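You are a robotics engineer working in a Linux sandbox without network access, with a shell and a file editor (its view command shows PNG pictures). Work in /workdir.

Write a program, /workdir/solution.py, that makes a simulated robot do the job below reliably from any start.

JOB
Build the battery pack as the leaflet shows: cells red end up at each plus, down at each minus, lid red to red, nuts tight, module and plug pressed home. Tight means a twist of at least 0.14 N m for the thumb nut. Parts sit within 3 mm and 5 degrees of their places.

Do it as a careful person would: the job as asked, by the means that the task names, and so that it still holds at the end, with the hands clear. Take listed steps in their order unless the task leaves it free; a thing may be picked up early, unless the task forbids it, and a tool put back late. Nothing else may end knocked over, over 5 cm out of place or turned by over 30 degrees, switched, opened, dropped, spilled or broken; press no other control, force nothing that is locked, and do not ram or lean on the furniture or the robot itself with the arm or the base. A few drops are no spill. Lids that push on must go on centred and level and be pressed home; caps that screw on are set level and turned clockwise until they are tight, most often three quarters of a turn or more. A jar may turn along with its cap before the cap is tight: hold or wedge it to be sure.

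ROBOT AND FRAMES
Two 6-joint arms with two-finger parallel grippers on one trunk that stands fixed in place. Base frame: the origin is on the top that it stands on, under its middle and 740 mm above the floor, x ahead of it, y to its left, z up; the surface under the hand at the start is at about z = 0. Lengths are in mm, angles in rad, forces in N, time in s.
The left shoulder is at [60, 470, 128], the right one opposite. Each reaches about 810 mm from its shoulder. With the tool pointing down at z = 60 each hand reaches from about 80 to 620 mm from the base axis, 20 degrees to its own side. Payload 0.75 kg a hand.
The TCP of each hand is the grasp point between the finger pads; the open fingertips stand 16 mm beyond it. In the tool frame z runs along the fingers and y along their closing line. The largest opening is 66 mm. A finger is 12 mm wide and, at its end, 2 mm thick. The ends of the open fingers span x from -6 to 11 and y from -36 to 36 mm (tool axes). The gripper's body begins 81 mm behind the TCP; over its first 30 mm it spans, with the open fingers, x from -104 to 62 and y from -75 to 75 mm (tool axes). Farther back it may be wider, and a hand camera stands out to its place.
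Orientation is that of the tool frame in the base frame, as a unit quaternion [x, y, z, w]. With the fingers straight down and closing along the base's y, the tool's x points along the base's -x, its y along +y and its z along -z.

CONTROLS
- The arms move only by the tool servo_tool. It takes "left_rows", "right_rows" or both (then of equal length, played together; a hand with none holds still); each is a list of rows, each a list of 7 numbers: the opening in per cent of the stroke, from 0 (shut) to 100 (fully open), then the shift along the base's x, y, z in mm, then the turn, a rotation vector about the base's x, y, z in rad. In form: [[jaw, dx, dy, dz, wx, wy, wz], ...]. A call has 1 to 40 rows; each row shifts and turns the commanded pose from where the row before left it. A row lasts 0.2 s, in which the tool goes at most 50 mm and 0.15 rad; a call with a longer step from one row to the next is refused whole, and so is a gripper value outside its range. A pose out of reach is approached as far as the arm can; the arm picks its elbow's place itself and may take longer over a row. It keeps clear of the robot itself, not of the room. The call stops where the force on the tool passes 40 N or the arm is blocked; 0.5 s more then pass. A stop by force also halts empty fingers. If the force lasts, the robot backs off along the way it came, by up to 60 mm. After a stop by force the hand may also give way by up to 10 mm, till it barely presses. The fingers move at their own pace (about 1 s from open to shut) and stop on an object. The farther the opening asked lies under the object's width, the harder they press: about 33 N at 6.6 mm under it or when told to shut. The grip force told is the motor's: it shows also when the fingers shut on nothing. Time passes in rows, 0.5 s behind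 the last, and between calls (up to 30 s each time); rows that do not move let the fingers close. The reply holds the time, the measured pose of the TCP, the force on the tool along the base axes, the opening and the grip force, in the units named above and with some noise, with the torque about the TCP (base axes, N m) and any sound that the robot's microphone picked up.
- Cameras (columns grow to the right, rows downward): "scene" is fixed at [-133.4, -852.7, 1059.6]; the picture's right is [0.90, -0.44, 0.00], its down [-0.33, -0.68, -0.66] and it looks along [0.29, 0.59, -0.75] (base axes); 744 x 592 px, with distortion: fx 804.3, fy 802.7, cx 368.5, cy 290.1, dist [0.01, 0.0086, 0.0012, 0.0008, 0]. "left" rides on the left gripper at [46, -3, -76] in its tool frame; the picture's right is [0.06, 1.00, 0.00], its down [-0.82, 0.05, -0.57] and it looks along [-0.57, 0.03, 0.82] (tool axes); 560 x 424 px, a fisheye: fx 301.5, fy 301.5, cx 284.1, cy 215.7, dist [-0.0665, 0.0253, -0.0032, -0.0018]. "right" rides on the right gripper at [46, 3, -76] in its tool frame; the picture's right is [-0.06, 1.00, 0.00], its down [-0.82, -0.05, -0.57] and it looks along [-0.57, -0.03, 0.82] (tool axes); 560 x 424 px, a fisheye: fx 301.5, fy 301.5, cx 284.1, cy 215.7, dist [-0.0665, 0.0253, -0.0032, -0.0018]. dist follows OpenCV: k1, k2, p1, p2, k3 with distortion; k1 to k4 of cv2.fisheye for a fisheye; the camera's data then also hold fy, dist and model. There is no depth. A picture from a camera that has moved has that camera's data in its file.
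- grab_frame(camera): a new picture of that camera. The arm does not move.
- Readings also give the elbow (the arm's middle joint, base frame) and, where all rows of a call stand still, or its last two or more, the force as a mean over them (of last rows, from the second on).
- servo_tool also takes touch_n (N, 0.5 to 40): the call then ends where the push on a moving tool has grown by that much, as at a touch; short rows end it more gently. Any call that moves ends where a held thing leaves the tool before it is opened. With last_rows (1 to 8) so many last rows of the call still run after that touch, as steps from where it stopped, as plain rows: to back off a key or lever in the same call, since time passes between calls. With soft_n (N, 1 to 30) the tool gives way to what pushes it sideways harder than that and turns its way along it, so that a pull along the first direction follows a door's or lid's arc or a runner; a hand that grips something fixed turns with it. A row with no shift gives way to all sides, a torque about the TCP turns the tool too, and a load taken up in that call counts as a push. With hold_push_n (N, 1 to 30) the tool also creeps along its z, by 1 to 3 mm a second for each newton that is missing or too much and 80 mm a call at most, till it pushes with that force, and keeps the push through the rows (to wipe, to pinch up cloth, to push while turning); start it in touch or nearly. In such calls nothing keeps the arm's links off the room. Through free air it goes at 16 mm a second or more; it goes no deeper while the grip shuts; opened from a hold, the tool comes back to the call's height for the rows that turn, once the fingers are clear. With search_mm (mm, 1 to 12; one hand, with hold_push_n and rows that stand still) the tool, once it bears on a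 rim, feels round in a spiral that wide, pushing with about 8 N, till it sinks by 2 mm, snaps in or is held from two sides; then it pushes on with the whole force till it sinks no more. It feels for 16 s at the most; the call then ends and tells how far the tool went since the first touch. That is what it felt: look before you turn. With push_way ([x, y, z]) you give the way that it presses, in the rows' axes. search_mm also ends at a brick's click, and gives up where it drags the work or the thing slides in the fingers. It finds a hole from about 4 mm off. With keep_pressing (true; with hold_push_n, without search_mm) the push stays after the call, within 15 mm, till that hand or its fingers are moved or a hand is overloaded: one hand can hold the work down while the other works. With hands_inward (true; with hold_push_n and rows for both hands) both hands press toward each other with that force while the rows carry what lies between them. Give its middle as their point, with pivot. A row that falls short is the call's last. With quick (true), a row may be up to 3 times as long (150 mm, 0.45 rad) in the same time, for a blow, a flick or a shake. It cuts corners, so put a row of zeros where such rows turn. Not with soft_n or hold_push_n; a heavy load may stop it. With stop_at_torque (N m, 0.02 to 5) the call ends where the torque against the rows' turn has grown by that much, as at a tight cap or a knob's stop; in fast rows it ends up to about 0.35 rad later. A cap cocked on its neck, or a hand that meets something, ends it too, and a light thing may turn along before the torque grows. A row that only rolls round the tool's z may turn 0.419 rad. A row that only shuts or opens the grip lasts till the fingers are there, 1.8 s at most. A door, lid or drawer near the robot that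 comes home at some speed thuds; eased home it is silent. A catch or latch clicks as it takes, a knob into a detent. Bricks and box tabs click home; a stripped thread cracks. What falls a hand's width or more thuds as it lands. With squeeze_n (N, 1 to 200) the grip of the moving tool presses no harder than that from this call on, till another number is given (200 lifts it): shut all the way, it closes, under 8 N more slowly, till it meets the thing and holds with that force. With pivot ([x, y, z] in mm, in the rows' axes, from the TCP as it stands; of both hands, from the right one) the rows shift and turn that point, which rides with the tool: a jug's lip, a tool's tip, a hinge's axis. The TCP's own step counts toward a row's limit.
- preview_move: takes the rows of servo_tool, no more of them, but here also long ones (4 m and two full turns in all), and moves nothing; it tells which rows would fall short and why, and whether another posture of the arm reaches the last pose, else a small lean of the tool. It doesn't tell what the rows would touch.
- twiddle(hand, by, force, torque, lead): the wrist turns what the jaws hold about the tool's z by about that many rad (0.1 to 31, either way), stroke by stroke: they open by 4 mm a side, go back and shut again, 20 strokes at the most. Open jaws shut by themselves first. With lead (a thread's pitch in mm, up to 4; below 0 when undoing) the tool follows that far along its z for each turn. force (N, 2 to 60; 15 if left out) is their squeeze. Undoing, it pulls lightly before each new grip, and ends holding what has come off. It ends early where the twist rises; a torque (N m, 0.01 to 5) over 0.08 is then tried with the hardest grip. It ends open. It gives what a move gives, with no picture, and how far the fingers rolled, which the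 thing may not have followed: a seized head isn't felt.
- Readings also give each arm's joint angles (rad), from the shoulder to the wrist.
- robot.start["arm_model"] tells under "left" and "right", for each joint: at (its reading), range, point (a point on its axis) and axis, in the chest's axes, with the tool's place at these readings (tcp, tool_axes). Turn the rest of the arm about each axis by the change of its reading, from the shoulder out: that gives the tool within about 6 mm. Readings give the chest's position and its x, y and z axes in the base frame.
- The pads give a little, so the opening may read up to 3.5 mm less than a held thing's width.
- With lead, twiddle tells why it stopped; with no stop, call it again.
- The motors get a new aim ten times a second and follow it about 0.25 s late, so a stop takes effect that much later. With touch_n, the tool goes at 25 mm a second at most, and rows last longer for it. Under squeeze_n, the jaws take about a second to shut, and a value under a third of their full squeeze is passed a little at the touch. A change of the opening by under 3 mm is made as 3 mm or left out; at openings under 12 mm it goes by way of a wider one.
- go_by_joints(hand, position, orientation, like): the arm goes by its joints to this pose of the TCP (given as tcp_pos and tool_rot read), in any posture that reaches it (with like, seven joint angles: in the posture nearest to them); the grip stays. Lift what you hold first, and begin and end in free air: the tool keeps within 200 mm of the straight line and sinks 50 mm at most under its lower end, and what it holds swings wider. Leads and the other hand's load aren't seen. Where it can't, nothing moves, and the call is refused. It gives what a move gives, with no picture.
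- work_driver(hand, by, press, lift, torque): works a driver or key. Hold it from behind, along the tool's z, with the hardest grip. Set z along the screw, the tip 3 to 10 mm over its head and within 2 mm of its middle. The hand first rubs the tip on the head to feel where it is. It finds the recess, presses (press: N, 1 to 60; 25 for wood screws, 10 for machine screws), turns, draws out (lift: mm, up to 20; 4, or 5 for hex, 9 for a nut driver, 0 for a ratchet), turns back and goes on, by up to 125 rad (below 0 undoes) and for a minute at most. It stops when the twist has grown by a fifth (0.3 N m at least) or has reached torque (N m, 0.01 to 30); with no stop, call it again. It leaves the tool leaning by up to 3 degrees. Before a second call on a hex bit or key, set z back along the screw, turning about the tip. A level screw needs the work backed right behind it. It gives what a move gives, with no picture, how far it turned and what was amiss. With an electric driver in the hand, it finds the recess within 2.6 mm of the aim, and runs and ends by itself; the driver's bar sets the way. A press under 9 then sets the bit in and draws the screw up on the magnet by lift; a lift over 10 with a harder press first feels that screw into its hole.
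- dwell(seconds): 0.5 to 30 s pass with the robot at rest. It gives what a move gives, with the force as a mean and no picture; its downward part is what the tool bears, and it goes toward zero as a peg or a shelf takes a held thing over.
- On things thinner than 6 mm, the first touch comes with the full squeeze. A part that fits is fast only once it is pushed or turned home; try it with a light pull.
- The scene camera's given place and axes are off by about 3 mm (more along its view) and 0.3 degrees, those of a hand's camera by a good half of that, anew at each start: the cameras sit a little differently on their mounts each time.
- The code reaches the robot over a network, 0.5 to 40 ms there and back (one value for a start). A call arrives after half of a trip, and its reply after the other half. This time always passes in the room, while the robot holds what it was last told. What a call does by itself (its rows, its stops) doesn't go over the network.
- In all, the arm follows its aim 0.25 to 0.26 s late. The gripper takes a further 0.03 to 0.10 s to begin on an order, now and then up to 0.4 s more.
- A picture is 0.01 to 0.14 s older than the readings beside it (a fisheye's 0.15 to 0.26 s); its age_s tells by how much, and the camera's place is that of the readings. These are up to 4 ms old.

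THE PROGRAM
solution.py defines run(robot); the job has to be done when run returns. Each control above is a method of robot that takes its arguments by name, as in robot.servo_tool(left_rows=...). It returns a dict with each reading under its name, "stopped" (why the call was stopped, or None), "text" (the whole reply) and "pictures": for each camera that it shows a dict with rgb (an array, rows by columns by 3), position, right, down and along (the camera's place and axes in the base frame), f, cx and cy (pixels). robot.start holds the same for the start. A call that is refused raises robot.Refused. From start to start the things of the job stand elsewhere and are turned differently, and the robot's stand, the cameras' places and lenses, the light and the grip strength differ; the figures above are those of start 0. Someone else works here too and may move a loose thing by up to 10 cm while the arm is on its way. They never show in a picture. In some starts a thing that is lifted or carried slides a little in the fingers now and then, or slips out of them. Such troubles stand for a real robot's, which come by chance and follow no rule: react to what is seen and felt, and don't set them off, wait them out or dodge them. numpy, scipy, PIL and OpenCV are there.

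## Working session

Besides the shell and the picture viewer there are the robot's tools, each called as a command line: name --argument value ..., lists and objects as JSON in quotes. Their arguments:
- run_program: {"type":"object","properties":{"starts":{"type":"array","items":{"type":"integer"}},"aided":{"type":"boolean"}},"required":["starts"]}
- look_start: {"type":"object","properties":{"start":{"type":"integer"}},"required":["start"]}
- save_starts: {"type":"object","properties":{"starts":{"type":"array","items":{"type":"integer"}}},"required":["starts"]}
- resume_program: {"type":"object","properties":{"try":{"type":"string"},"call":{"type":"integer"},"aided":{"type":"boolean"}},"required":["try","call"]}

Start 0 reads:
clock: 0.0
left_tcp_pos: [287.8, 5.3, 212.5]
left_tool_rot: [0.004, 1.0, 0.011, -0.005]
left_force: [1.0, -1.5, 0.2]
left_torque: [0.02, -0.01, -0.01]
left_grip_width: 66.1
left_finger_force: 0.0
left_joint angles: [1.115, 0.686, 0.0, 0.583, 0.002, 1.897, 1.107]
left_elbow: [164.2, 258.0, 323.0]
right_tcp_pos: [310.5, -280.6, 272.2]
right_tool_rot: [0.003, 1.0, -0.006, -0.006]
right_force: [-0.8, 0.0, 0.2]
right_torque: [-0.04, 0.03, 0.0]
right_grip_width: 66.1
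right_finger_force: 0.1
right_joint angles: [0.649, -0.129, 0.0, 1.571, -0.002, 1.719, 0.653]
right_elbow: [76.2, -458.0, 433.0]
chest position: [-0.1, 0.1, 128.1]
chest axes: [[1.0, -0.0002, 0.0], [0.0002, 1.0, 0.0], [0.0, 0.0, 1.0]]
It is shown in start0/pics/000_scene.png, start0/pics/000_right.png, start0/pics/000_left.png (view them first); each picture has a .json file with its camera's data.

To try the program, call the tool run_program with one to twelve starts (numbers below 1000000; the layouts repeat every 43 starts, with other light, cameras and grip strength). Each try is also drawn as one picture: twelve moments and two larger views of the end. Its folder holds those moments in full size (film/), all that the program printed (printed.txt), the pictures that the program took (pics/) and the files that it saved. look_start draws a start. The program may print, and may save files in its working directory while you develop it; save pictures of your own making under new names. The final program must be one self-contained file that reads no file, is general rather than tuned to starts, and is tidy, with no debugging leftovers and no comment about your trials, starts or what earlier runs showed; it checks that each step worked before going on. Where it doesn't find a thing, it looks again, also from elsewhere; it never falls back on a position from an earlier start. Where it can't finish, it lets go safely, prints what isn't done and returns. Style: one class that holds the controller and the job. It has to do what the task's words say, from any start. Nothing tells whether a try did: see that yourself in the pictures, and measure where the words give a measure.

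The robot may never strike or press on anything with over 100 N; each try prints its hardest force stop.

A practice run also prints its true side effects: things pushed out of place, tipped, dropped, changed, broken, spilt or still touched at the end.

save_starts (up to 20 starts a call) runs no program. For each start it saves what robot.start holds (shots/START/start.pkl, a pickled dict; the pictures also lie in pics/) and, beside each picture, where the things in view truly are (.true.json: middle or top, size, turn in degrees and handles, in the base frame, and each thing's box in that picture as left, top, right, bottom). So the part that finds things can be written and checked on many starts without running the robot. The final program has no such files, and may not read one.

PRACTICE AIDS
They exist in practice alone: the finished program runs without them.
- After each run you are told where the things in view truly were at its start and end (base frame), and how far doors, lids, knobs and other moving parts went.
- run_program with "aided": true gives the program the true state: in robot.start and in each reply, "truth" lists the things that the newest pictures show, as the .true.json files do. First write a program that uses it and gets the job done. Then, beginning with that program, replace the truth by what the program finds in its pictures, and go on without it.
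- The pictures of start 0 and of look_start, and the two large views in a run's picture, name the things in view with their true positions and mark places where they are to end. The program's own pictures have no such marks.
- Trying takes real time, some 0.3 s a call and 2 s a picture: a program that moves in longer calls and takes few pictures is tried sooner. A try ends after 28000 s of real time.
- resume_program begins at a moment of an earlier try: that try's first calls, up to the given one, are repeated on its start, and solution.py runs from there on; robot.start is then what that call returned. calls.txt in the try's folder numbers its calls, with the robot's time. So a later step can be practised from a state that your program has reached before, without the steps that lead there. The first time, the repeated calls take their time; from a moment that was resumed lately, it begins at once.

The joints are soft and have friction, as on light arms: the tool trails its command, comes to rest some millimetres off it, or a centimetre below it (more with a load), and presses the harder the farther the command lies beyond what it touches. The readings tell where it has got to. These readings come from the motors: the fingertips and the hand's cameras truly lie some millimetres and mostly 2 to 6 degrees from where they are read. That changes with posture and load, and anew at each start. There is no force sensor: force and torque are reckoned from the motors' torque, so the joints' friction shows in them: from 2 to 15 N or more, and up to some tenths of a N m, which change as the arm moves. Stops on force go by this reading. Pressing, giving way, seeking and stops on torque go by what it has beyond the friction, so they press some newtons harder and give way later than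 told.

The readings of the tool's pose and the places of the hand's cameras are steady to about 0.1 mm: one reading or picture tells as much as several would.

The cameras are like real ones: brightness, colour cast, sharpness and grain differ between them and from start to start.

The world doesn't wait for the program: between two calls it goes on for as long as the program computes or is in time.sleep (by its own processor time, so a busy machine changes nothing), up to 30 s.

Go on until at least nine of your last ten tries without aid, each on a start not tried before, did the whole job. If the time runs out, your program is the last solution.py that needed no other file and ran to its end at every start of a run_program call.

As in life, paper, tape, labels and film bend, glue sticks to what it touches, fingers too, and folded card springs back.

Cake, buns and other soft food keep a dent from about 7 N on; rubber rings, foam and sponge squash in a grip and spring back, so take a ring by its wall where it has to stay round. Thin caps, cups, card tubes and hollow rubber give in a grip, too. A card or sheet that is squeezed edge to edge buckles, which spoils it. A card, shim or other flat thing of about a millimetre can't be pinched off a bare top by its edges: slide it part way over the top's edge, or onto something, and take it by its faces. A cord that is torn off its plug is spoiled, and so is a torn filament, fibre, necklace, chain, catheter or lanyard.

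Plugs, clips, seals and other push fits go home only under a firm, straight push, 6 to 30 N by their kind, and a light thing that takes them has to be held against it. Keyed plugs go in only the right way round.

```bash
cd /workdir; ls -laR . | head -50; cat start0/pics/*.json; nproc; free -g; python3 -c "import cv2, numpy, scipy; print(cv2.__version__, numpy.__version__, scipy.__version__)"
```

```text
.:
total 16
drwxr-xr-x  4 agent agent 4096 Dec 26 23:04 .
drwxr-xr-x 22 root  root  4096 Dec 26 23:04 ..
drwxr-xr-x  2 agent agent 4096 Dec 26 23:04 pics
drwxr-xr-x  3 agent agent 4096 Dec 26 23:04 start0

./pics:
total 8
drwxr-xr-x 2 agent agent 4096 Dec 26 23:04 .
drwxr-xr-x 4 agent agent 4096 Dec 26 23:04 ..

./start0:
total 12
drwxr-xr-x 3 agent agent 4096 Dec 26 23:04 .
drwxr-xr-x 4 agent agent 4096 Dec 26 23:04 ..
drwxr-xr-x 2 agent agent 4096 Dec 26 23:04 pics

./start0/pics:
total 1364
drwxr-xr-x 2 agent agent   4096 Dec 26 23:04 .
drwxr-xr-x 3 agent agent   4096 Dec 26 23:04 ..
-rw-r--r-- 1 agent agent    269 Jan  1  1970 000_left.json
-rw-r--r-- 1 agent agent 349449 Jan  1  1970 000_left.png
-rw-r--r-- 1 agent agent    276 Jan  1  1970 000_right.json
-rw-r--r-- 1 agent agent 349389 Jan  1  1970 000_right.png
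-rw-r--r-- 1 agent agent    272 Jan  1  1970 000_scene.json
-rw-r--r-- 1 agent agent 669204 Jan  1  1970 000_scene.png
{"position": [241.8, 0.9, 289.2], "right": [-0.0514, 0.9985, 0.0217], "down": [0.8238, 0.0301, 0.5662], "along": [0.5647, 0.047, -0.824], "f": 301.5, "cx": 284.1, "cy": 215.7, "fy": 301.5, "dist": [-0.0665, 0.0253, -0.0032, -0.0018], "model": "fisheye", "age_s": 0.218}{"position": [264.6, -276.3, 349.6], "right": [0.0643, 0.9978, -0.0123], "down": [0.8241, -0.0462, 0.5645], "along": [0.5628, -0.0464, -0.8253], "f": 301.5, "cx": 284.1, "cy": 215.7, "fy": 301.5, "dist": [-0.0665, 0.0253, -0.0032, -0.0018], "model": "fisheye", "age_s": 0.237}{"position": [-133.4, -852.7, 1059.6], "right": [0.8999, -0.4361, 0.0], "down": [-0.329, -0.6788, -0.6565], "along": [0.2863, 0.5908, -0.7543], "f": 804.3, "cx": 368.5, "cy": 290.1, "fy": 802.7, "dist": [0.01, 0.0086, 0.0012, 0.0008, 0], "model": "radial", "age_s": 0.027}2
               total        used        free      shared  buff/cache   available
Mem:               3           0           3           0           0           3
Swap:              0           0           0
4.12.0 2.3.5 1.16.1
```

View /workdir/start0/pics/000_scene.png

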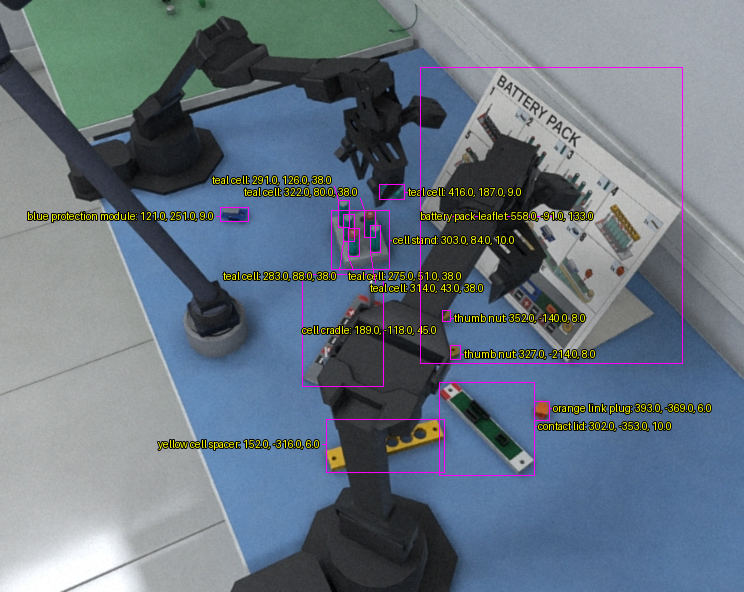

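View /workdir/start0/pics/000_right.png

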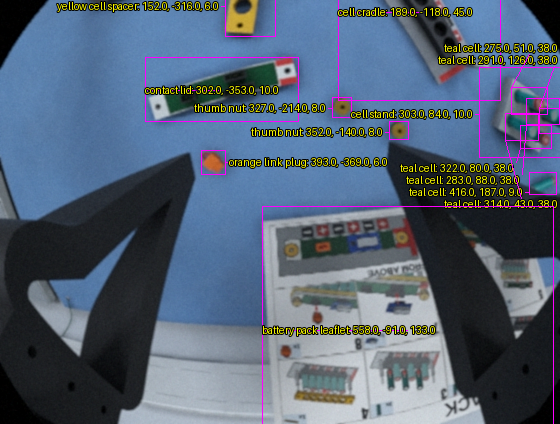

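View /workdir/start0/pics/000_left.png

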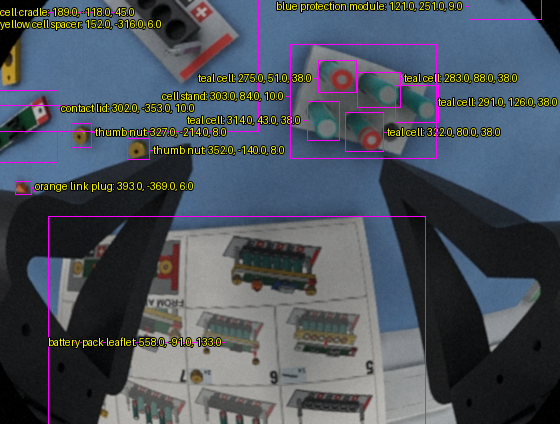

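save_starts --starts '[0,1,2,3,4,5,6,7,8,9,10,11,12,13,14,15,16,17,18,19]'

```text
shots/0: start.pkl, pics/000_scene.true.json, pics/000_right.true.json, pics/000_left.true.json
shots/1: start.pkl, pics/000_scene.true.json, pics/000_right.true.json, pics/000_left.true.json
shots/2: start.pkl, 
shots/3: start.pkl, pics/000_scene.true.json, pics/000_right.true.json, pics/000_left.true.json
shots/4: start.pkl, pics/000_scene.true.json, pics/000_right.true.json, pics/000_left.true.json
shots/5: start.pkl, pics/000_scene.true.json, pics/000_right.true.json, pics/000_left.true.json
shots/6: start.pkl, pics/000_scene.true.json, pics/000_right.true.json, pics/000_left.true.json
shots/7: start.pkl, pics/000_scene.true.json, pics/000_right.true.json, pics/000_left.true.json
shots/8: start.pkl, 
shots/9: start.pkl, 
shots/10: start.pkl, pics/000_scene.true.json, pics/000_right.true.json, pics/000_left.true.json
shots/11: start.pkl, pics/000_scene.true.json, pics/000_right.true.json, pics/000_left.true.json
shots/12: start.pkl, 
shots/13: start.pkl, 
shots/14: start.pkl, pics/000_scene.true.json, pics/000_right.true.json, pics/000_left.true.json
shots/15: start.pkl, pics/000_scene.true.json, pics/000_right.true.json, pics/000_left.true.json
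shots/16: start.pkl, pics/000_scene.true.json, pics/000_right.true.json, pics/000_left.true.json
shots/17: start.pkl, pics/000_scene.true.json, pics/000_right.true.json, pics/000_left.true.json
shots/18: start.pkl, pics/000_scene.true.json, pics/000_right.true.json, pics/000_left.true.json
shots/19: start.pkl, pics/000_scene.true.json, pics/000_right.true.json, pics/000_left.true.json
```

look_start --start 1

```text
clock: 0.0
left_tcp_pos: [284.1, 48.9, 261.2]
left_tool_rot: [0.005, 1.0, 0.01, -0.006]
left_force: [-0.5, -0.4, 0.0]
left_torque: [0.01, -0.01, 0.02]
left_grip_width: 65.9
left_finger_force: 0.0
left_joint angles: [1.082, 0.513, 0.0, 0.716, 0.002, 1.937, 1.073]
left_elbow: [153.9, 294.0, 360.0]
right_tcp_pos: [359.6, -360.0, 294.3]
right_tool_rot: [-0.001, 1.0, -0.004, -0.009]
right_force: [0.1, 0.3, -0.2]
right_torque: [-0.04, -0.02, 0.01]
right_grip_width: 65.9
right_finger_force: 0.1
right_joint angles: [0.353, -0.099, 0.0, 1.464, 0.0, 1.796, 0.349]
right_elbow: [88.1, -459.8, 432.0]
chest position: [-0.1, -0.1, 128.1]
chest axes: [[1.0, -0.0002, 0.0], [0.0002, 1.0, 0.0], [0.0, 0.0, 1.0]]
pictures: runs/002_start1/pics/000_scene.png, runs/002_start1/pics/000_right.png, runs/002_start1/pics/000_left.png
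```

```bash
cd /workdir; ls -R shots/0 shots/2 runs; cat shots/0/pics/000_scene.true.json; python3 -c "
import pickle
d=pickle.load(open('shots/0/start.pkl','rb'))
for k,v in d.items():
    if k=='pictures':
        for c,p in v.items(): print(c,{a:(b.shape if a=='rgb' else b) for a,b in p.items()})
    else: print(k,repr(v))
"
```

```text
runs:
002_start1

runs/002_start1:
pics

runs/002_start1/pics:
000_left.json
000_left.png
000_right.json
000_right.png
000_scene.json
000_scene.png

shots/0:
pics
start.pkl

shots/0/pics:
000_left.json
000_left.png
000_left.true.json
000_right.json
000_right.png
000_right.true.json
000_scene.json
000_scene.png
000_scene.true.json

shots/2:
pics
start.pkl

shots/2/pics:
000_left.json
000_left.png
000_right.json
000_right.png
000_scene.json
000_scene.png
{"time_s": 0.0, "things": [{"name": "cell cradle", "centre": [189.0, -118.0, 45.0], "size": [196.0, 72.0, 91.0], "yaw": -142.0, "tilt": 0, "foot_top_z": [0.0, 91.0], "box": [302, 274, 383, 386]}, {"name": "teal cell", "centre": [322.0, 80.0, 38.0], "size": [18.0, 18.0, 65.0], "yaw": -102.0, "tilt": 0, "foot_top_z": [5.0, 70.0], "box": [364, 210, 375, 237]}, {"name": "teal cell", "centre": [291.0, 126.0, 38.0], "size": [18.0, 18.0, 65.0], "yaw": -52.0, "tilt": 180, "foot_top_z": [5.0, 70.0], "box": [338, 200, 349, 227]}, {"name": "teal cell", "centre": [275.0, 51.0, 38.0], "size": [18.0, 18.0, 65.0], "yaw": -2.0, "tilt": 0, "foot_top_z": [5.0, 70.0], "box": [348, 228, 359, 256]}, {"name": "teal cell", "centre": [283.0, 88.0, 38.0], "size": [18.0, 18.0, 65.0], "yaw": 48.0, "tilt": 180, "foot_top_z": [5.0, 70.0], "box": [343, 214, 354, 241]}, {"name": "teal cell", "centre": [416.0, 187.0, 9.0], "size": [18.0, 18.0, 65.0], "yaw": 7.0, "tilt": 90, "foot_top_z": [0.0, 18.0], "box": [379, 184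, 404, 199]}, {"name": "teal cell", "centre": [314.0, 43.0, 38.0], "size": [18.0, 18.0, 65.0], "yaw": 148.0, "tilt": 180, "foot_top_z": [5.0, 70.0], "box": [370, 225, 380, 252]}, {"name": "yellow cell spacer", "centre": [152.0, -316.0, 6.0], "size": [174.0, 30.0, 12.0], "yaw": 172.0, "tilt": 0, "foot_top_z": [0.0, 12.0], "box": [326, 419, 444, 472]}, {"name": "contact lid", "centre": [302.0, -353.0, 10.0], "size": [174.0, 30.0, 19.0], "yaw": -79.0, "tilt": 0, "foot_top_z": [0.0, 19.0], "box": [439, 382, 534, 475]}, {"name": "thumb nut", "centre": [352.0, -140.0, 8.0], "size": [21.0, 21.0, 16.0], "yaw": -102.0, "tilt": 0, "foot_top_z": [0.0, 16.0], "box": [442, 310, 450, 321]}, {"name": "thumb nut", "centre": [327.0, -214.0, 8.0], "size": [21.0, 21.0, 16.0], "yaw": 97.0, "tilt": 0, "foot_top_z": [0.0, 16.0], "box": [450, 345, 460, 359]}, {"name": "blue protection module", "centre": [121.0, 251.0, 9.0], "size": [46.0, 26.0, 19.0], "yaw": -33.0, "tilt": 0, "foot_top_z": [0.0, 19.0], "box": [220, 207, 248, 221]}, {"name": "orange link plug", "centre": [393.0, -369.0, 6.0], "size": [19.0, 12.0, 32.0], "yaw": -44.0, "tilt": 90, "foot_top_z": [0.0, 12.0], "box": [534, 401, 549, 420]}, {"name": "cell stand", "centre": [303.0, 84.0, 10.0], "size": [116.0, 80.0, 20.0], "yaw": -102.0, "tilt": 0, "foot_top_z": [0.0, 20.0], "box": [331, 210, 389, 269]}, {"name": "battery pack leaflet", "centre": [558.0, -91.0, 133.0], "size": [420.0, 193.0, 265.0], "yaw": -84.0, "tilt": 0, "foot_top_z": [0.0, 265.0], "box": [420, 67, 682, 363]}]}stopped None
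text 'clock: 0.0\nleft_tcp_pos: [287.8, 5.3, 212.5]\nleft_tool_rot: [0.004, 1.0, 0.011, -0.005]\nleft_force: [1.0, -1.5, 0.2]\nleft_torque: [0.02, -0.01, -0.01]\nleft_grip_width: 66.1\nleft_finger_force: 0.0\nleft_joint angles: [1.115, 0.686, 0.0, 0.583, 0.002, 1.897, 1.107]\nleft_elbow: [164.2, 258.0, 323.0]\nright_tcp_pos: [310.5, -280.6, 272.2]\nright_tool_rot: [0.003, 1.0, -0.006, -0.006]\nright_force: [-0.8, 0.0, 0.2]\nright_torque: [-0.04, 0.03, 0.0]\nright_grip_width: 66.1\nright_finger_force: 0.1\nright_joint angles: [0.649, -0.129, 0.0, 1.571, -0.002, 1.719, 0.653]\nright_elbow: [76.2, -458.0, 433.0]\nchest position: [-0.1, 0.1, 128.1]\nchest axes: [[1.0, -0.0002, 0.0], [0.0002, 1.0, 0.0], [0.0, 0.0, 1.0]]'
clock 0.0
left_tcp_pos [287.8, 5.3, 212.5]
left_tool_rot [0.004, 1.0, 0.011, -0.005]
left_force [1.0, -1.5, 0.2]
left_torque [0.02, -0.01, -0.01]
left_grip_width 66.1
left_finger_force 0.0
left_joint angles [1.115, 0.686, 0.0, 0.583, 0.002, 1.897, 1.107]
left_elbow [164.2, 258.0, 323.0]
right_tcp_pos [310.5, -280.6, 272.2]
right_tool_rot [0.003, 1.0, -0.006, -0.006]
right_force [-0.8, 0.0, 0.2]
right_torque [-0.04, 0.03, 0.0]
right_grip_width 66.1
right_finger_force 0.1
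right_joint angles [0.649, -0.129, 0.0, 1.571, -0.002, 1.719, 0.653]
right_elbow [76.2, -458.0, 433.0]
chest position [-0.1, 0.1, 128.1]
chest axes [[1.0, -0.0002, 0.0], [0.0002, 1.0, 0.0], [0.0, 0.0, 1.0]]
scene {'position': array([-133.4, -852.7, 1059.6]), 'right': array([ 0.8999, -0.4361,  0.    ]), 'down': array([-0.329 , -0.6788, -0.6565]), 'along': array([ 0.2863,  0.5908, -0.7543]), 'f': 804.3, 'cx': 368.5, 'cy': 290.1, 'fy': 802.7, 'dist': array([0.01  , 0.0086, 0.0012, 0.0008, 0.    ]), 'model': 'radial', 'age_s': 0.027, 'rgb': (592, 744, 3)}
right {'position': array([ 264.6, -276.3,  349.6]), 'right': array([ 0.0643,  0.9978, -0.0123]), 'down': array([ 0.8241, -0.0462,  0.5645]), 'along': array([ 0.5628, -0.0464, -0.8253]), 'f': 301.5, 'cx': 284.1, 'cy': 215.7, 'fy': 301.5, 'dist': array([-0.0665,  0.0253, -0.0032, -0.0018]), 'model': 'fisheye', 'age_s': 0.237, 'rgb': (424, 560, 3)}
left {'position': array([241.8,   0.9, 289.2]), 'right': array([-0.0514,  0.9985,  0.0217]), 'down': array([0.8238, 0.0301, 0.5662]), 'along': array([ 0.5647,  0.047 , -0.824 ]), 'f': 301.5, 'cx': 284.1, 'cy': 215.7, 'fy': 301.5, 'dist': array([-0.0665,  0.0253, -0.0032, -0.0018]), 'model': 'fisheye', 'age_s': 0.218, 'rgb': (424, 560, 3)}
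arm_model {'left': {'at': [1.11474, 0.68522, 0.0, 0.58259, 0.00192, 1.89735, 1.10636], 'range': [[-3.05433, 3.05433], [-1.81514, 1.22173], [0.0, 0.0], [0.03491, 3.10669], [-3.05433, 3.05433], [-1.8326, 2.19911], [-3.05433, 3.05433]], 'point': [[60.0, 470.0, -48.0], [60.0, 470.0, 0.0], [60.0, 470.0, 0.0], [163.9, 258.2, 194.6], [248.0, 86.8, 254.3], [290.0, 1.1, 284.1], [288.8, 3.2, 179.4]], 'axis': [[0.0, 0.0, -1.0], [0.8978, 0.4404, 0.0], [0.0, 0.0, 0.0], [0.8978, 0.4404, 0.0], [-0.4204, 0.8569, -0.2984], [0.898, 0.4399, -0.0018], [0.012, -0.0203, 0.9997]], 'slides': [False, False, False, False, False, False, False], 'tcp': [287.7, 5.1, 84.5], 'tool_axes': [[-0.9999, 0.008, 0.0113], [0.0083, 0.9998, 0.0202], [-0.0112, 0.0203, -0.9997]]}, 'right': {'at': [0.64839, -0.12985, 0.0, 1.57045, -0.0014, 1.71932, 0.65206], 'range': [[-3.05433, 3.05433], [-1.81514, 1.22173], [0.0, 0.0], [0.03491, 3.10669], [-3.05433, 3.05433], [-1.8326, 2.19911], [-3.05433, 3.05433]], 'point': [[60.0, -470.0, -48.0], [60.0, -470.0, 0.0], [60.0, -470.0, 0.0], [76.1, -457.8, 305.2], [234.2, -338.0, 331.2], [313.2, -278.1, 344.2], [311.7, -279.4, 239.4]], 'axis': [[0.0, 0.0, 1.0], [-0.604, 0.797, 0.0], [0.0, 0.0, 0.0], [-0.604, 0.797, 0.0], [0.7903, 0.5989, 0.1298], [-0.6038, 0.7971, -0.0014], [-0.0138, -0.0122, -0.9998]], 'slides': [False, False, False, False, False, False, False], 'tcp': [310.5, -280.6, 144.4], 'tool_axes': [[-0.9999, 0.0047, 0.0129], [0.0045, 0.9999, -0.0122], [-0.013, -0.0122, -0.9998]]}}
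```

View /workdir/runs/002_start1/pics/000_scene.png

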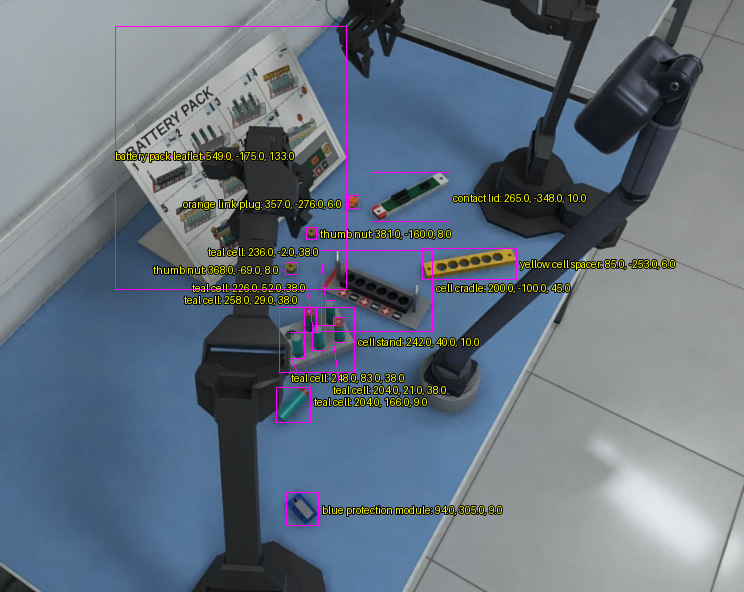

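save_starts --starts '[20,21,22,23,24,25,26,27,28,29,30,31,32,33,34,35,36,37,38,39]'

```text
shots/20: start.pkl, pics/000_scene.true.json, pics/000_right.true.json, pics/000_left.true.json
shots/21: start.pkl, pics/000_scene.true.json, pics/000_right.true.json, pics/000_left.true.json
shots/22: start.pkl, pics/000_scene.true.json, pics/000_right.true.json, pics/000_left.true.json
shots/23: start.pkl, pics/000_scene.true.json, pics/000_right.true.json, pics/000_left.true.json
shots/24: start.pkl, pics/000_scene.true.json, pics/000_right.true.json, pics/000_left.true.json
shots/25: start.pkl, pics/000_scene.true.json, pics/000_right.true.json, pics/000_left.true.json
shots/26: start.pkl, pics/000_scene.true.json, pics/000_right.true.json, pics/000_left.true.json
shots/27: start.pkl, pics/000_scene.true.json, pics/000_right.true.json, pics/000_left.true.json
shots/28: start.pkl, pics/000_scene.true.json, pics/000_right.true.json, pics/000_left.true.json
shots/29: start.pkl, pics/000_scene.true.json, pics/000_right.true.json, pics/000_left.true.json
shots/30: start.pkl, pics/000_scene.true.json, pics/000_right.true.json, pics/000_left.true.json
shots/31: start.pkl, pics/000_scene.true.json, pics/000_right.true.json, pics/000_left.true.json
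shots/32: start.pkl, pics/000_scene.true.json, pics/000_right.true.json, pics/000_left.true.json
shots/33: start.pkl, pics/000_scene.true.json, pics/000_right.true.json, pics/000_left.true.json
shots/34: start.pkl, pics/000_scene.true.json, pics/000_right.true.json, pics/000_left.true.json
shots/35: start.pkl, pics/000_scene.true.json, pics/000_right.true.json, pics/000_left.true.json
shots/36: start.pkl, pics/000_scene.true.json, pics/000_right.true.json, pics/000_left.true.json
shots/37: start.pkl, pics/000_scene.true.json, pics/000_right.true.json, pics/000_left.true.json
shots/38: start.pkl, pics/000_scene.true.json, pics/000_right.true.json, pics/000_left.true.json
shots/39: start.pkl, pics/000_scene.true.json, pics/000_right.true.json, pics/000_left.true.json
```

save_starts --starts '[40,41,42,43,44,45,46]'

```text
shots/40: start.pkl, pics/000_scene.true.json, pics/000_right.true.json, pics/000_left.true.json
shots/41: start.pkl, pics/000_scene.true.json, pics/000_right.true.json, pics/000_left.true.json
shots/42: start.pkl, pics/000_scene.true.json, pics/000_right.true.json, pics/000_left.true.json
shots/43: start.pkl, pics/000_scene.true.json, pics/000_right.true.json, pics/000_left.true.json
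shots/44: start.pkl, pics/000_scene.true.json, pics/000_right.true.json, pics/000_left.true.json
shots/45: start.pkl, 
shots/46: start.pkl, pics/000_scene.true.json, pics/000_right.true.json, pics/000_left.true.json
```

```bash
cd /workdir; mkdir -p dev; cat > dev/mont.py <<'E'
import sys,cv2,numpy as np
def mont(files,cols,scale,out,labels=None):
    ims=[cv2.imread(f) if isinstance(f,str) else f for f in files]
    ims=[cv2.resize(i,None,fx=scale,fy=scale,interpolation=cv2.INTER_AREA if scale<1 else cv2.INTER_CUBIC) for i in ims]
    h=max(i.shape[0] for i in ims);w=max(i.shape[1] for i in ims)
    rows=(len(ims)+cols-1)//cols
    M=np.zeros((rows*h,cols*w,3),np.uint8)
    for k,i in enumerate(ims):
        if labels is not None: cv2.putText(i,str(labels[k]),(3,16),0,0.55,(0,255,255),2)
        M[k//cols*h:k//cols*h+i.shape[0],k%cols*w:k%cols*w+i.shape[1]]=i
    cv2.imwrite(out,M)
if __name__=='__main__':
    out=sys.argv[1];cols=int(sys.argv[2]);sc=float(sys.argv[3]);fs=sys.argv[4:]
    mont(fs,cols,sc,out,[f.split('/')[-1][:-4] for f in fs])
E
python3 -c "
import sys;sys.path.insert(0,'dev')
from mont import mont
mont([f'shots/{i}/pics/000_scene.png' for i in range(2,14)],4,0.66,'dev/m1.png',list(range(2,14)))
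mont([f'shots/{i}/pics/000_scene.png' for i in range(14,26)],4,0.66,'dev/m2.png',list(range(14,26)))
"
python3 - <<'E'
import json,glob,os,pickle
for s in range(47):
    d=pickle.load(open(f'shots/{s}/start.pkl','rb'))
    th={}
    for c in ['scene','left','right']:
        f=f'shots/{s}/pics/000_{c}.true.json'
        if os.path.exists(f):
            for t in json.load(open(f))['things']:
                th[(t['name'],tuple(t['centre']))]=t
    print(s,[round(x) for x in d['pictures']['scene']['position']],round(d['pictures']['scene']['f']),d['left_tcp_pos'],d['right_tcp_pos'])
    if th: print('    ',' | '.join(f"{t['name'].split()[-1]} {t['centre'][0]:.0f},{t['centre'][1]:.0f} y{t['yaw']:.0f}"+(f" t{t['tilt']}" if t['tilt'] else '') for t in th.values() if not(t['name']=='teal cell' and t['tilt']!=90)), ' cells',[t['tilt'] for t in th.values() if t['name']=='teal cell'])
E
```

```text
0 [-133, -853, 1060] 804 [287.8, 5.3, 212.5] [310.5, -280.6, 272.2]
     cradle 189,-118 y-142 | cell 416,187 y7 t90 | spacer 152,-316 y172 | lid 302,-353 y-79 | nut 352,-140 y-102 | nut 327,-214 y97 | module 121,251 y-33 | plug 393,-369 y-44 t90 | stand 303,84 y-102 | leaflet 558,-91 y-84  cells [0, 180, 0, 180, 90, 180]
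1 [-201, 604, 1147] 762 [284.1, 48.9, 261.2] [359.6, -360.0, 294.3]
     cradle 200,-100 y-177 | cell 204,166 y87 t90 | spacer 85,-253 y-137 | lid 265,-348 y-114 | nut 368,-69 y21 | nut 381,-160 y61 | module 94,305 y-17 | plug 357,-276 y13 t90 | stand 242,40 y-125 | leaflet 549,-175 y-95  cells [0, 180, 0, 180, 90, 180]
2 [-497, -625, 1027] 804 [320.8, 147.7, 214.2] [371.7, -244.1, 214.6]
3 [-306, -348, 882] 677 [328.1, 130.4, 213.8] [307.2, -174.2, 280.8]
     cradle 184,-7 y-169 | cell 196,341 y-158 t90 | spacer 28,-227 y96 | lid 191,-201 y-95 | nut 261,-185 y4 | nut 289,-118 y-99 | module 267,276 y-169 | plug 240,-114 y-4 t90 | leaflet 480,143 y-100 | stand 81,133 y-130  cells [0, 180, 180, 90, 180]
4 [-194, 589, 834] 799 [319.6, 150.6, 275.0] [328.3, -129.3, 274.4]
     cradle 246,34 y-90 | cell 289,329 y11 t90 | spacer 119,-115 y-44 | lid 282,-250 y-81 | nut 324,-80 y117 | nut 340,-219 y-103 | module 287,454 y109 | plug 464,-217 y-162 t90 | leaflet 550,44 y-94 | stand 166,243 y-65  cells [0, 180, 0, 180, 90, 180]
5 [-162, -711, 1118] 804 [326.0, 135.4, 214.2] [321.2, -143.9, 214.6]
     cradle 229,-11 y39 | cell 246,163 y73 t90 | spacer 27,-161 y-92 | lid 293,-288 y-50 | nut 399,-74 y-21 | nut 408,-133 y-155 | module 326,205 y-46 | plug 426,-282 y143 t90 | leaflet 552,9 y-86 | stand 158,237 y-105  cells [0, 180, 90, 180, 0, 180]
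6 [-490, -760, 895] 804 [333.5, 115.5, 213.5] [303.7, -181.8, 296.6]
     cradle 175,-32 y36 | cell 314,200 y-22 t90 | spacer 75,-234 y-88 | lid 274,-249 y-103 | nut 322,-89 y83 | nut 351,-261 y27 | module 314,397 y-98 | plug 462,-280 y48 t90 | leaflet 507,24 y-94 | stand 166,218 y-61  cells [0, 180, 0, 180, 90, 180]
7 [-79, -394, 823] 714 [399.5, 318.8, 237.6] [351.2, -26.6, 215.7]
     cradle 241,64 y63 | cell 331,300 y168 t90 | spacer 120,-54 y92 | lid 223,-165 y-108 | nut 344,-61 y-90 | nut 419,-108 y-54 | module 287,465 y-44 | plug 427,-158 y-31 t90 | leaflet 495,144 y-86 | stand 239,283 y-94  cells [90, 180, 0, 180, 0, 180]
8 [-138, -686, 1182] 804 [339.0, 98.4, 213.1] [292.2, -200.1, 284.6]
9 [-408, 580, 490] 774 [327.5, 131.9, 214.2] [315.7, -156.6, 214.5]
10 [-354, -619, 424] 764 [290.1, 203.1, 297.9] [287.2, -12.4, 212.7]
     cradle 442,349 y-53 | spacer 232,-4 y-128 | lid 220,-249 y-113 | nut 324,-118 y17 | nut 326,-221 y154 | module 305,366 y19 | plug 364,-309 y126 t90 | leaflet 528,-28 y-95 | stand 143,185 y-91  cells [0, 180, 0, 180, 0, 180]
11 [-269, -388, 901] 775 [343.1, 78.0, 213.0] [303.3, -289.1, 319.0]
     cradle 167,-29 y-176 | cell 228,221 y-13 t90 | spacer -10,-160 y-57 | lid 223,-232 y-84 | nut 321,-162 y-64 | nut 312,-261 y-144 | module 126,335 y3 | plug 391,-307 y60 t90 | leaflet 437,81 y-90 | stand 112,110 y-60  cells [0, 180, 0, 180, 90, 180]
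12 [173, 745, 641] 716 [305.1, 179.0, 288.7] [342.3, -78.5, 212.7]
13 [-143, -602, 609] 670 [293.9, 197.6, 274.2] [342.2, -79.0, 213.1]
14 [-370, -477, 621] 736 [334.4, 113.7, 259.7] [327.7, -128.1, 214.0]
     cradle 213,6 y-95 | cell 358,306 y0 t90 | spacer 116,-52 y-79 | lid 176,-225 y168 | nut 348,-74 y1 | nut 319,-200 y-43 | module 131,320 y-141 | plug 396,-280 y128 t90 | leaflet 548,55 y-94 | stand 182,205 y-56  cells [0, 180, 0, 180, 90, 180]
15 [-340, -467, 707] 783 [293.0, 299.9, 335.8] [286.5, -19.3, 213.0]
     cradle 152,105 y84 | cell 258,438 y167 t90 | spacer 306,-202 y-107 | lid 222,-146 y-98 | nut 319,112 y4 | nut 236,39 y105 | module 188,389 y-89 | plug 295,-67 y-143 t90 | leaflet 488,124 y-96 | stand 298,247 y-81  cells [0, 180, 0, 180, 90, 180]
16 [-575, -627, 807] 804 [306.1, 372.6, 309.0] [286.7, -3.2, 212.5]
     cradle 239,152 y-3 | cell 177,286 y164 t90 | spacer 185,-157 y-99 | lid 270,1 y-91 | nut 417,133 y79 | nut 385,-148 y-58 | module 389,439 y117 | plug 331,-160 y-91 t90 | stand 336,304 y-130 | leaflet 549,142 y-91  cells [0, 180, 90, 180, 0, 180]
17 [-308, -469, 1160] 804 [292.0, 200.8, 309.3] [286.1, -15.6, 236.3]
     cradle 294,89 y-90 | cell 313,348 y99 t90 | spacer 160,43 y130 | lid 168,-142 y-101 | nut 309,-64 y-6 | nut 236,-98 y-136 | module 231,375 y-76 | plug 472,-105 y154 t90 | leaflet 494,174 y-89 | stand 143,244 y-89  cells [0, 180, 0, 180, 90, 180]
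18 [-330, 555, 811] 804 [327.7, 260.0, 266.8] [343.1, -75.6, 213.1]
     cradle 198,76 y134 | cell 237,301 y-138 t90 | spacer 146,-144 y-117 | lid 266,-138 y-89 | nut 326,-45 y-143 | nut 327,-155 y-19 | module 257,476 y120 | plug 264,-282 y-105 t90 | leaflet 511,70 y-86 | stand 134,284 y-85  cells [0, 180, 0, 180, 90, 180]
19 [-266, 658, 679] 804 [440.6, 372.0, 214.6] [349.9, -30.9, 212.6]
     cradle 169,44 y171 | cell 322,373 y10 t90 | spacer 149,-102 y173 | lid 315,-146 y-87 | nut 321,20 y111 | nut 366,-38 y-106 | module 207,425 y42 | plug 297,-270 y-159 t90 | leaflet 539,-4 y-93 | stand 160,280 y-65  cells [0, 180, 0, 180, 90, 180]
20 [-331, 466, 680] 804 [342.7, 82.2, 213.2] [340.6, -286.7, 241.8]
     cradle 335,-77 y-95 | cell 318,165 y0 t90 | spacer 105,-166 y32 | lid 261,-382 y118 | nut 259,-133 y117 | nut 399,-322 y116 | module 236,301 y-79 | plug 379,-391 y-121 t90 | leaflet 536,-10 y-82 | stand 165,140 y-54  cells [0, 180, 0, 180, 90, 180]
21 [-317, 110, 1322] 804 [321.8, 144.7, 214.4] [328.0, -126.8, 214.5]
     cradle 299,63 y159 | cell 310,260 y-53 t90 | spacer 95,7 y-101 | lid 185,-131 y-87 | nut 271,-171 y92 | nut 369,-113 y-42 | module 290,374 y-18 | plug 440,-201 y-79 t90 | leaflet 537,96 y-95 | stand 188,234 y-113  cells [0, 180, 0, 180, 90, 180]
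22 [-400, 645, 1149] 804 [283.8, 212.3, 302.9] [339.0, -92.9, 239.6]
     cradle 164,37 y-18 | spacer 83,-119 y-164 | lid 280,-175 y-92 | nut 339,-107 y-144 | nut 381,-37 y57 | module 364,445 y-85 | plug 394,-229 y53 t90 | stand 252,304 y-96 | leaflet 534,124 y-83  cells [0, 180, 0, 180, 0, 180]
23 [-692, -702, 824] 804 [331.4, 119.2, 213.9] [311.8, -166.8, 278.7]
     cradle 247,23 y90 | cell 94,28 y-172 t90 | cell 350,284 y-127 t90 | spacer 154,-180 y-110 | lid 328,-202 y-92 | nut 370,-46 y-43 | nut 384,-198 y-43 | module 124,256 y168 | plug 425,-298 y71 t90 | leaflet 523,108 y-93 | stand 260,215 y-90  cells [0, 180, 90, 180, 90, 180]
24 [-130, 118, 1011] 804 [275.3, 88.1, 279.3] [317.5, -153.7, 260.3]
     cradle 289,-16 y-85 | cell 347,150 y174 t90 | cell 325,266 y27 t90 | spacer 138,-36 y-90 | lid 267,-269 y-116 | nut 397,-179 y-127 | nut 353,-188 y-101 | module 194,389 y37 | plug 362,-294 y176 t90 | leaflet 516,106 y-81 | stand 248,220 y-99  cells [90, 180, 0, 180, 90, 180]
25 [-335, -461, 731] 804 [349.2, 230.1, 238.7] [346.7, -58.3, 236.5]
     cradle 256,32 y-107 | cell 360,323 y67 t90 | spacer 141,-41 y-95 | lid 242,-209 y-96 | nut 379,16 y91 | nut 335,-138 y-81 | module 375,389 y83 | plug 341,-206 y-87 t90 | leaflet 519,40 y-91 | stand 171,215 y-97  cells [0, 180, 0, 180, 90, 180]
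26 [-98, 18, 650] 288 [374.5, 184.4, 214.1] [345.7, -60.4, 212.6]
     cradle 262,80 y179 | cell 397,306 y-180 t90 | spacer 90,-101 y-102 | lid 239,-195 y-94 | nut 300,-16 y17 | nut 315,-200 y90 | module 307,316 y-78 | plug 425,-236 y93 t90 | stand 301,204 y-102 | leaflet 528,24 y-90  cells [0, 180, 0, 180, 90, 180]
27 [-505, 927, 1292] 804 [287.0, 3.5, 212.0] [332.6, -253.7, 273.2]
     cradle 288,-29 y180 | cell 374,146 y87 t90 | spacer 100,-179 y-112 | lid 268,-353 y-68 | nut 373,-200 y56 | nut 529,-290 y10 | module 266,221 y28 | plug 466,-437 y-136 t90 | stand 154,121 y-100 | leaflet 528,-38 y-98  cells [0, 180, 0, 180, 90, 180]
28 [-243, 637, 774] 804 [320.3, 149.2, 214.4] [334.3, -109.3, 245.1]
     cradle 267,36 y102 | cell 348,247 y65 t90 | spacer 108,-153 y-99 | lid 243,-182 y-57 | nut 420,-82 y-11 | nut 342,-193 y152 | module 205,406 y-119 | plug 460,-278 y172 t90 | stand 205,225 y-88 | leaflet 559,2 y-90  cells [0, 180, 0, 180, 90, 180]
29 [-354, -540, 608] 693 [329.7, 126.5, 214.3] [313.7, -162.8, 285.6]
     cradle 184,6 y-115 | cell 274,206 y-153 t90 | cell 297,308 y153 t90 | spacer -41,-189 y45 | lid 194,-231 y-84 | nut 328,-130 y-127 | nut 288,-240 y-77 | module 155,296 y-97 | plug 350,-254 y142 t90 | leaflet 492,26 y-94 | stand 156,196 y-88  cells [90, 180, 0, 180, 90, 180]
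30 [-64, -548, 872] 803 [286.9, 9.2, 212.8] [366.2, -312.8, 262.5]
     cradle 289,-45 y20 | cell 327,115 y153 t90 | cell 125,191 y-107 t90 | spacer 61,-146 y-121 | lid 242,-343 y-89 | nut 220,-210 y171 | nut 264,-203 y-98 | module 179,272 y127 | plug 439,-365 y46 t90 | stand 260,115 y-90 | leaflet 531,-51 y-92  cells [90, 180, 0, 180, 90, 180]
31 [-123, -607, 1163] 804 [321.4, 145.7, 214.5] [280.4, -63.6, 270.0]
     cradle 222,0 y178 | cell 350,398 y130 t90 | spacer 132,126 y7 | lid 228,-176 y116 | nut 316,-70 y-78 | nut 316,-202 y-131 | module 212,402 y-55 | plug 279,-313 y-8 t90 | stand 308,308 y-84 | leaflet 545,41 y-89  cells [0, 180, 0, 180, 90, 180]
32 [-65, -391, 920] 746 [364.6, 203.3, 214.6] [341.7, -81.9, 213.2]
     cradle 176,81 y111 | cell 206,261 y161 t90 | spacer 190,-213 y111 | lid 294,-189 y-103 | nut 276,-37 y36 | nut 364,-16 y-106 | module 296,399 y170 | plug 414,-276 y-157 t90 | stand 338,252 y-58 | leaflet 559,116 y-97  cells [0, 180, 0, 180, 90, 180]
33 [-197, 477, 877] 802 [334.4, 327.0, 297.4] [286.0, -15.7, 212.1]
     cradle 136,75 y-96 | cell 266,334 y104 t90 | spacer 55,-157 y-148 | lid 250,-59 y-94 | nut 343,-69 y-172 | nut 334,-138 y-2 | module 272,428 y127 | plug 309,-189 y-126 t90 | leaflet 502,84 y-81 | stand 161,268 y-84  cells [0, 180, 0, 180, 90, 180]
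34 [-489, -815, 855] 804 [324.4, 140.6, 214.3] [337.1, -100.9, 238.8]
     cradle 179,27 y63 | cell 160,318 y53 t90 | spacer 164,-196 y60 | lid 312,-247 y-100 | nut 400,-125 y157 | nut 412,-242 y-148 | module 262,282 y-117 | plug 515,-266 y-53 t90 | leaflet 551,27 y-92 | stand 148,215 y-86  cells [0, 180, 0, 180, 90, 180]
35 [-198, -642, 532] 804 [368.6, 196.1, 214.1] [330.7, -119.7, 245.9]
     cradle 230,5 y-14 | cell 159,294 y-136 t90 | spacer 207,-227 y107 | lid 289,-245 y-90 | nut 339,-158 y-36 | nut 206,-93 y-92 | module 253,384 y11 | plug 339,-108 y-165 t90 | stand 333,186 y-120 | leaflet 530,46 y-93  cells [0, 180, 0, 180, 90, 180]
36 [-506, -820, 799] 804 [371.1, 191.4, 214.7] [330.4, -121.5, 214.3]
     cradle 204,34 y-40 | cell 360,214 y15 t90 | spacer 58,-153 y-122 | lid 257,-234 y-88 | nut 398,-70 y42 | nut 401,-215 y-130 | module 432,377 y173 | plug 354,-351 y-4 t90 | stand 201,256 y-82 | leaflet 559,-3 y-99  cells [0, 180, 0, 180, 90, 180]
37 [-106, -462, 970] 685 [338.6, 98.4, 213.8] [363.3, -204.5, 215.0]
     cradle 251,-1 y109 | cell 127,99 y-127 t90 | spacer 514,-290 y24 | lid 206,-261 y-101 | nut 374,-123 y-3 | nut 427,-139 y-100 | module 91,334 y-165 | plug 417,-203 y68 t90 | leaflet 538,105 y-87 | stand 293,229 y-113  cells [0, 180, 90, 180, 0, 180]
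38 [88, 562, 987] 804 [396.0, 471.4, 270.6] [383.8, -460.0, 277.8]
     cradle 313,-89 y-93 | cell 129,79 y0 t90 | spacer 106,-111 y115 | lid 213,-266 y-82 | nut 365,-253 y14 | nut 312,-283 y167 | module 245,210 y33 | plug 263,-467 y-40 t90  cells [0, 180, 90, 180, 0, 180]
39 [-193, -553, 1102] 804 [329.2, 431.4, 272.1] [286.9, 7.7, 212.6]
     cradle 139,151 y-21 | cell 197,361 y-117 t90 | cell 371,427 y-130 t90 | spacer 143,-78 y35 | lid 286,-79 y-96 | nut 288,81 y-155 | nut 394,-46 y30 | module 230,447 y111 | plug 252,-201 y111 t90 | stand 317,303 y-83 | leaflet 556,211 y-83  cells [0, 180, 90, 180, 90, 180]
40 [-80, -36, 1031] 804 [359.7, 212.3, 214.8] [340.0, -88.0, 212.9]
     cradle 124,-5 y95 | spacer 137,-244 y-103 | lid 230,-94 y-87 | nut 367,25 y60 | nut 414,-105 y136 | module 374,406 y-71 | plug 503,-118 y152 t90 | stand 332,294 y-70 | leaflet 561,156 y-90  cells [0, 180, 0, 180, 0, 180]
41 [-281, 512, 747] 690 [348.9, 53.1, 236.6] [290.5, -202.0, 295.5]
     cradle 223,-33 y-89 | cell 301,116 y0 t90 | spacer 115,-39 y85 | lid 194,-301 y-80 | nut 290,-175 y-160 | nut 383,-242 y-41 | module 96,326 y-147 | plug 352,-340 y156 t90 | leaflet 494,28 y-79 | stand 171,152 y-92  cells [0, 180, 0, 180, 90, 180]
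42 [61, 855, 692] 789 [356.3, 219.0, 215.2] [343.9, -69.3, 212.6]
     cradle 257,81 y-86 | cell 141,142 y74 t90 | cell 415,409 y-176 t90 | spacer 148,-43 y103 | lid 258,-135 y-75 | nut 354,68 y-173 | nut 386,-46 y-135 | module 175,356 y-73 | plug 423,-209 y21 t90 | stand 276,273 y-76 | leaflet 536,95 y-96  cells [0, 180, 90, 180, 90, 180]
43 [-256, -877, 978] 804 [287.7, -2.3, 212.4] [354.6, -361.1, 282.8]
     cradle 189,-118 y-142 | cell 416,187 y7 t90 | spacer 152,-316 y172 | lid 302,-353 y-79 | nut 352,-140 y-102 | nut 327,-214 y97 | module 121,251 y-33 | plug 393,-369 y-44 t90 | stand 303,84 y-102 | leaflet 558,-91 y-84  cells [0, 180, 0, 180, 90, 180]
44 [-336, 729, 972] 804 [286.1, 35.6, 255.6] [286.3, -207.4, 313.2]
     cradle 200,-100 y-177 | cell 204,166 y87 t90 | spacer 85,-253 y-137 | lid 265,-348 y-114 | nut 368,-69 y21 | nut 381,-160 y61 | module 94,305 y-17 | plug 357,-276 y13 t90 | stand 242,40 y-125 | leaflet 549,-175 y-95  cells [0, 180, 0, 180, 90, 180]
45 [-359, -579, 622] 717 [329.8, 125.8, 213.8] [315.1, -159.7, 261.1]
46 [-289, -507, 781] 687 [330.3, 124.3, 213.8] [345.4, -234.0, 215.1]
     cradle 184,-7 y-169 | cell 196,342 y-158 t90 | spacer 28,-227 y96 | lid 191,-200 y-95 | nut 261,-185 y4 | nut 289,-118 y-99 | module 267,276 y-169 | plug 240,-114 y-4 t90 | leaflet 480,143 y-100 | stand 81,133 y-130  cells [0, 180, 0, 180, 90, 180]
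```

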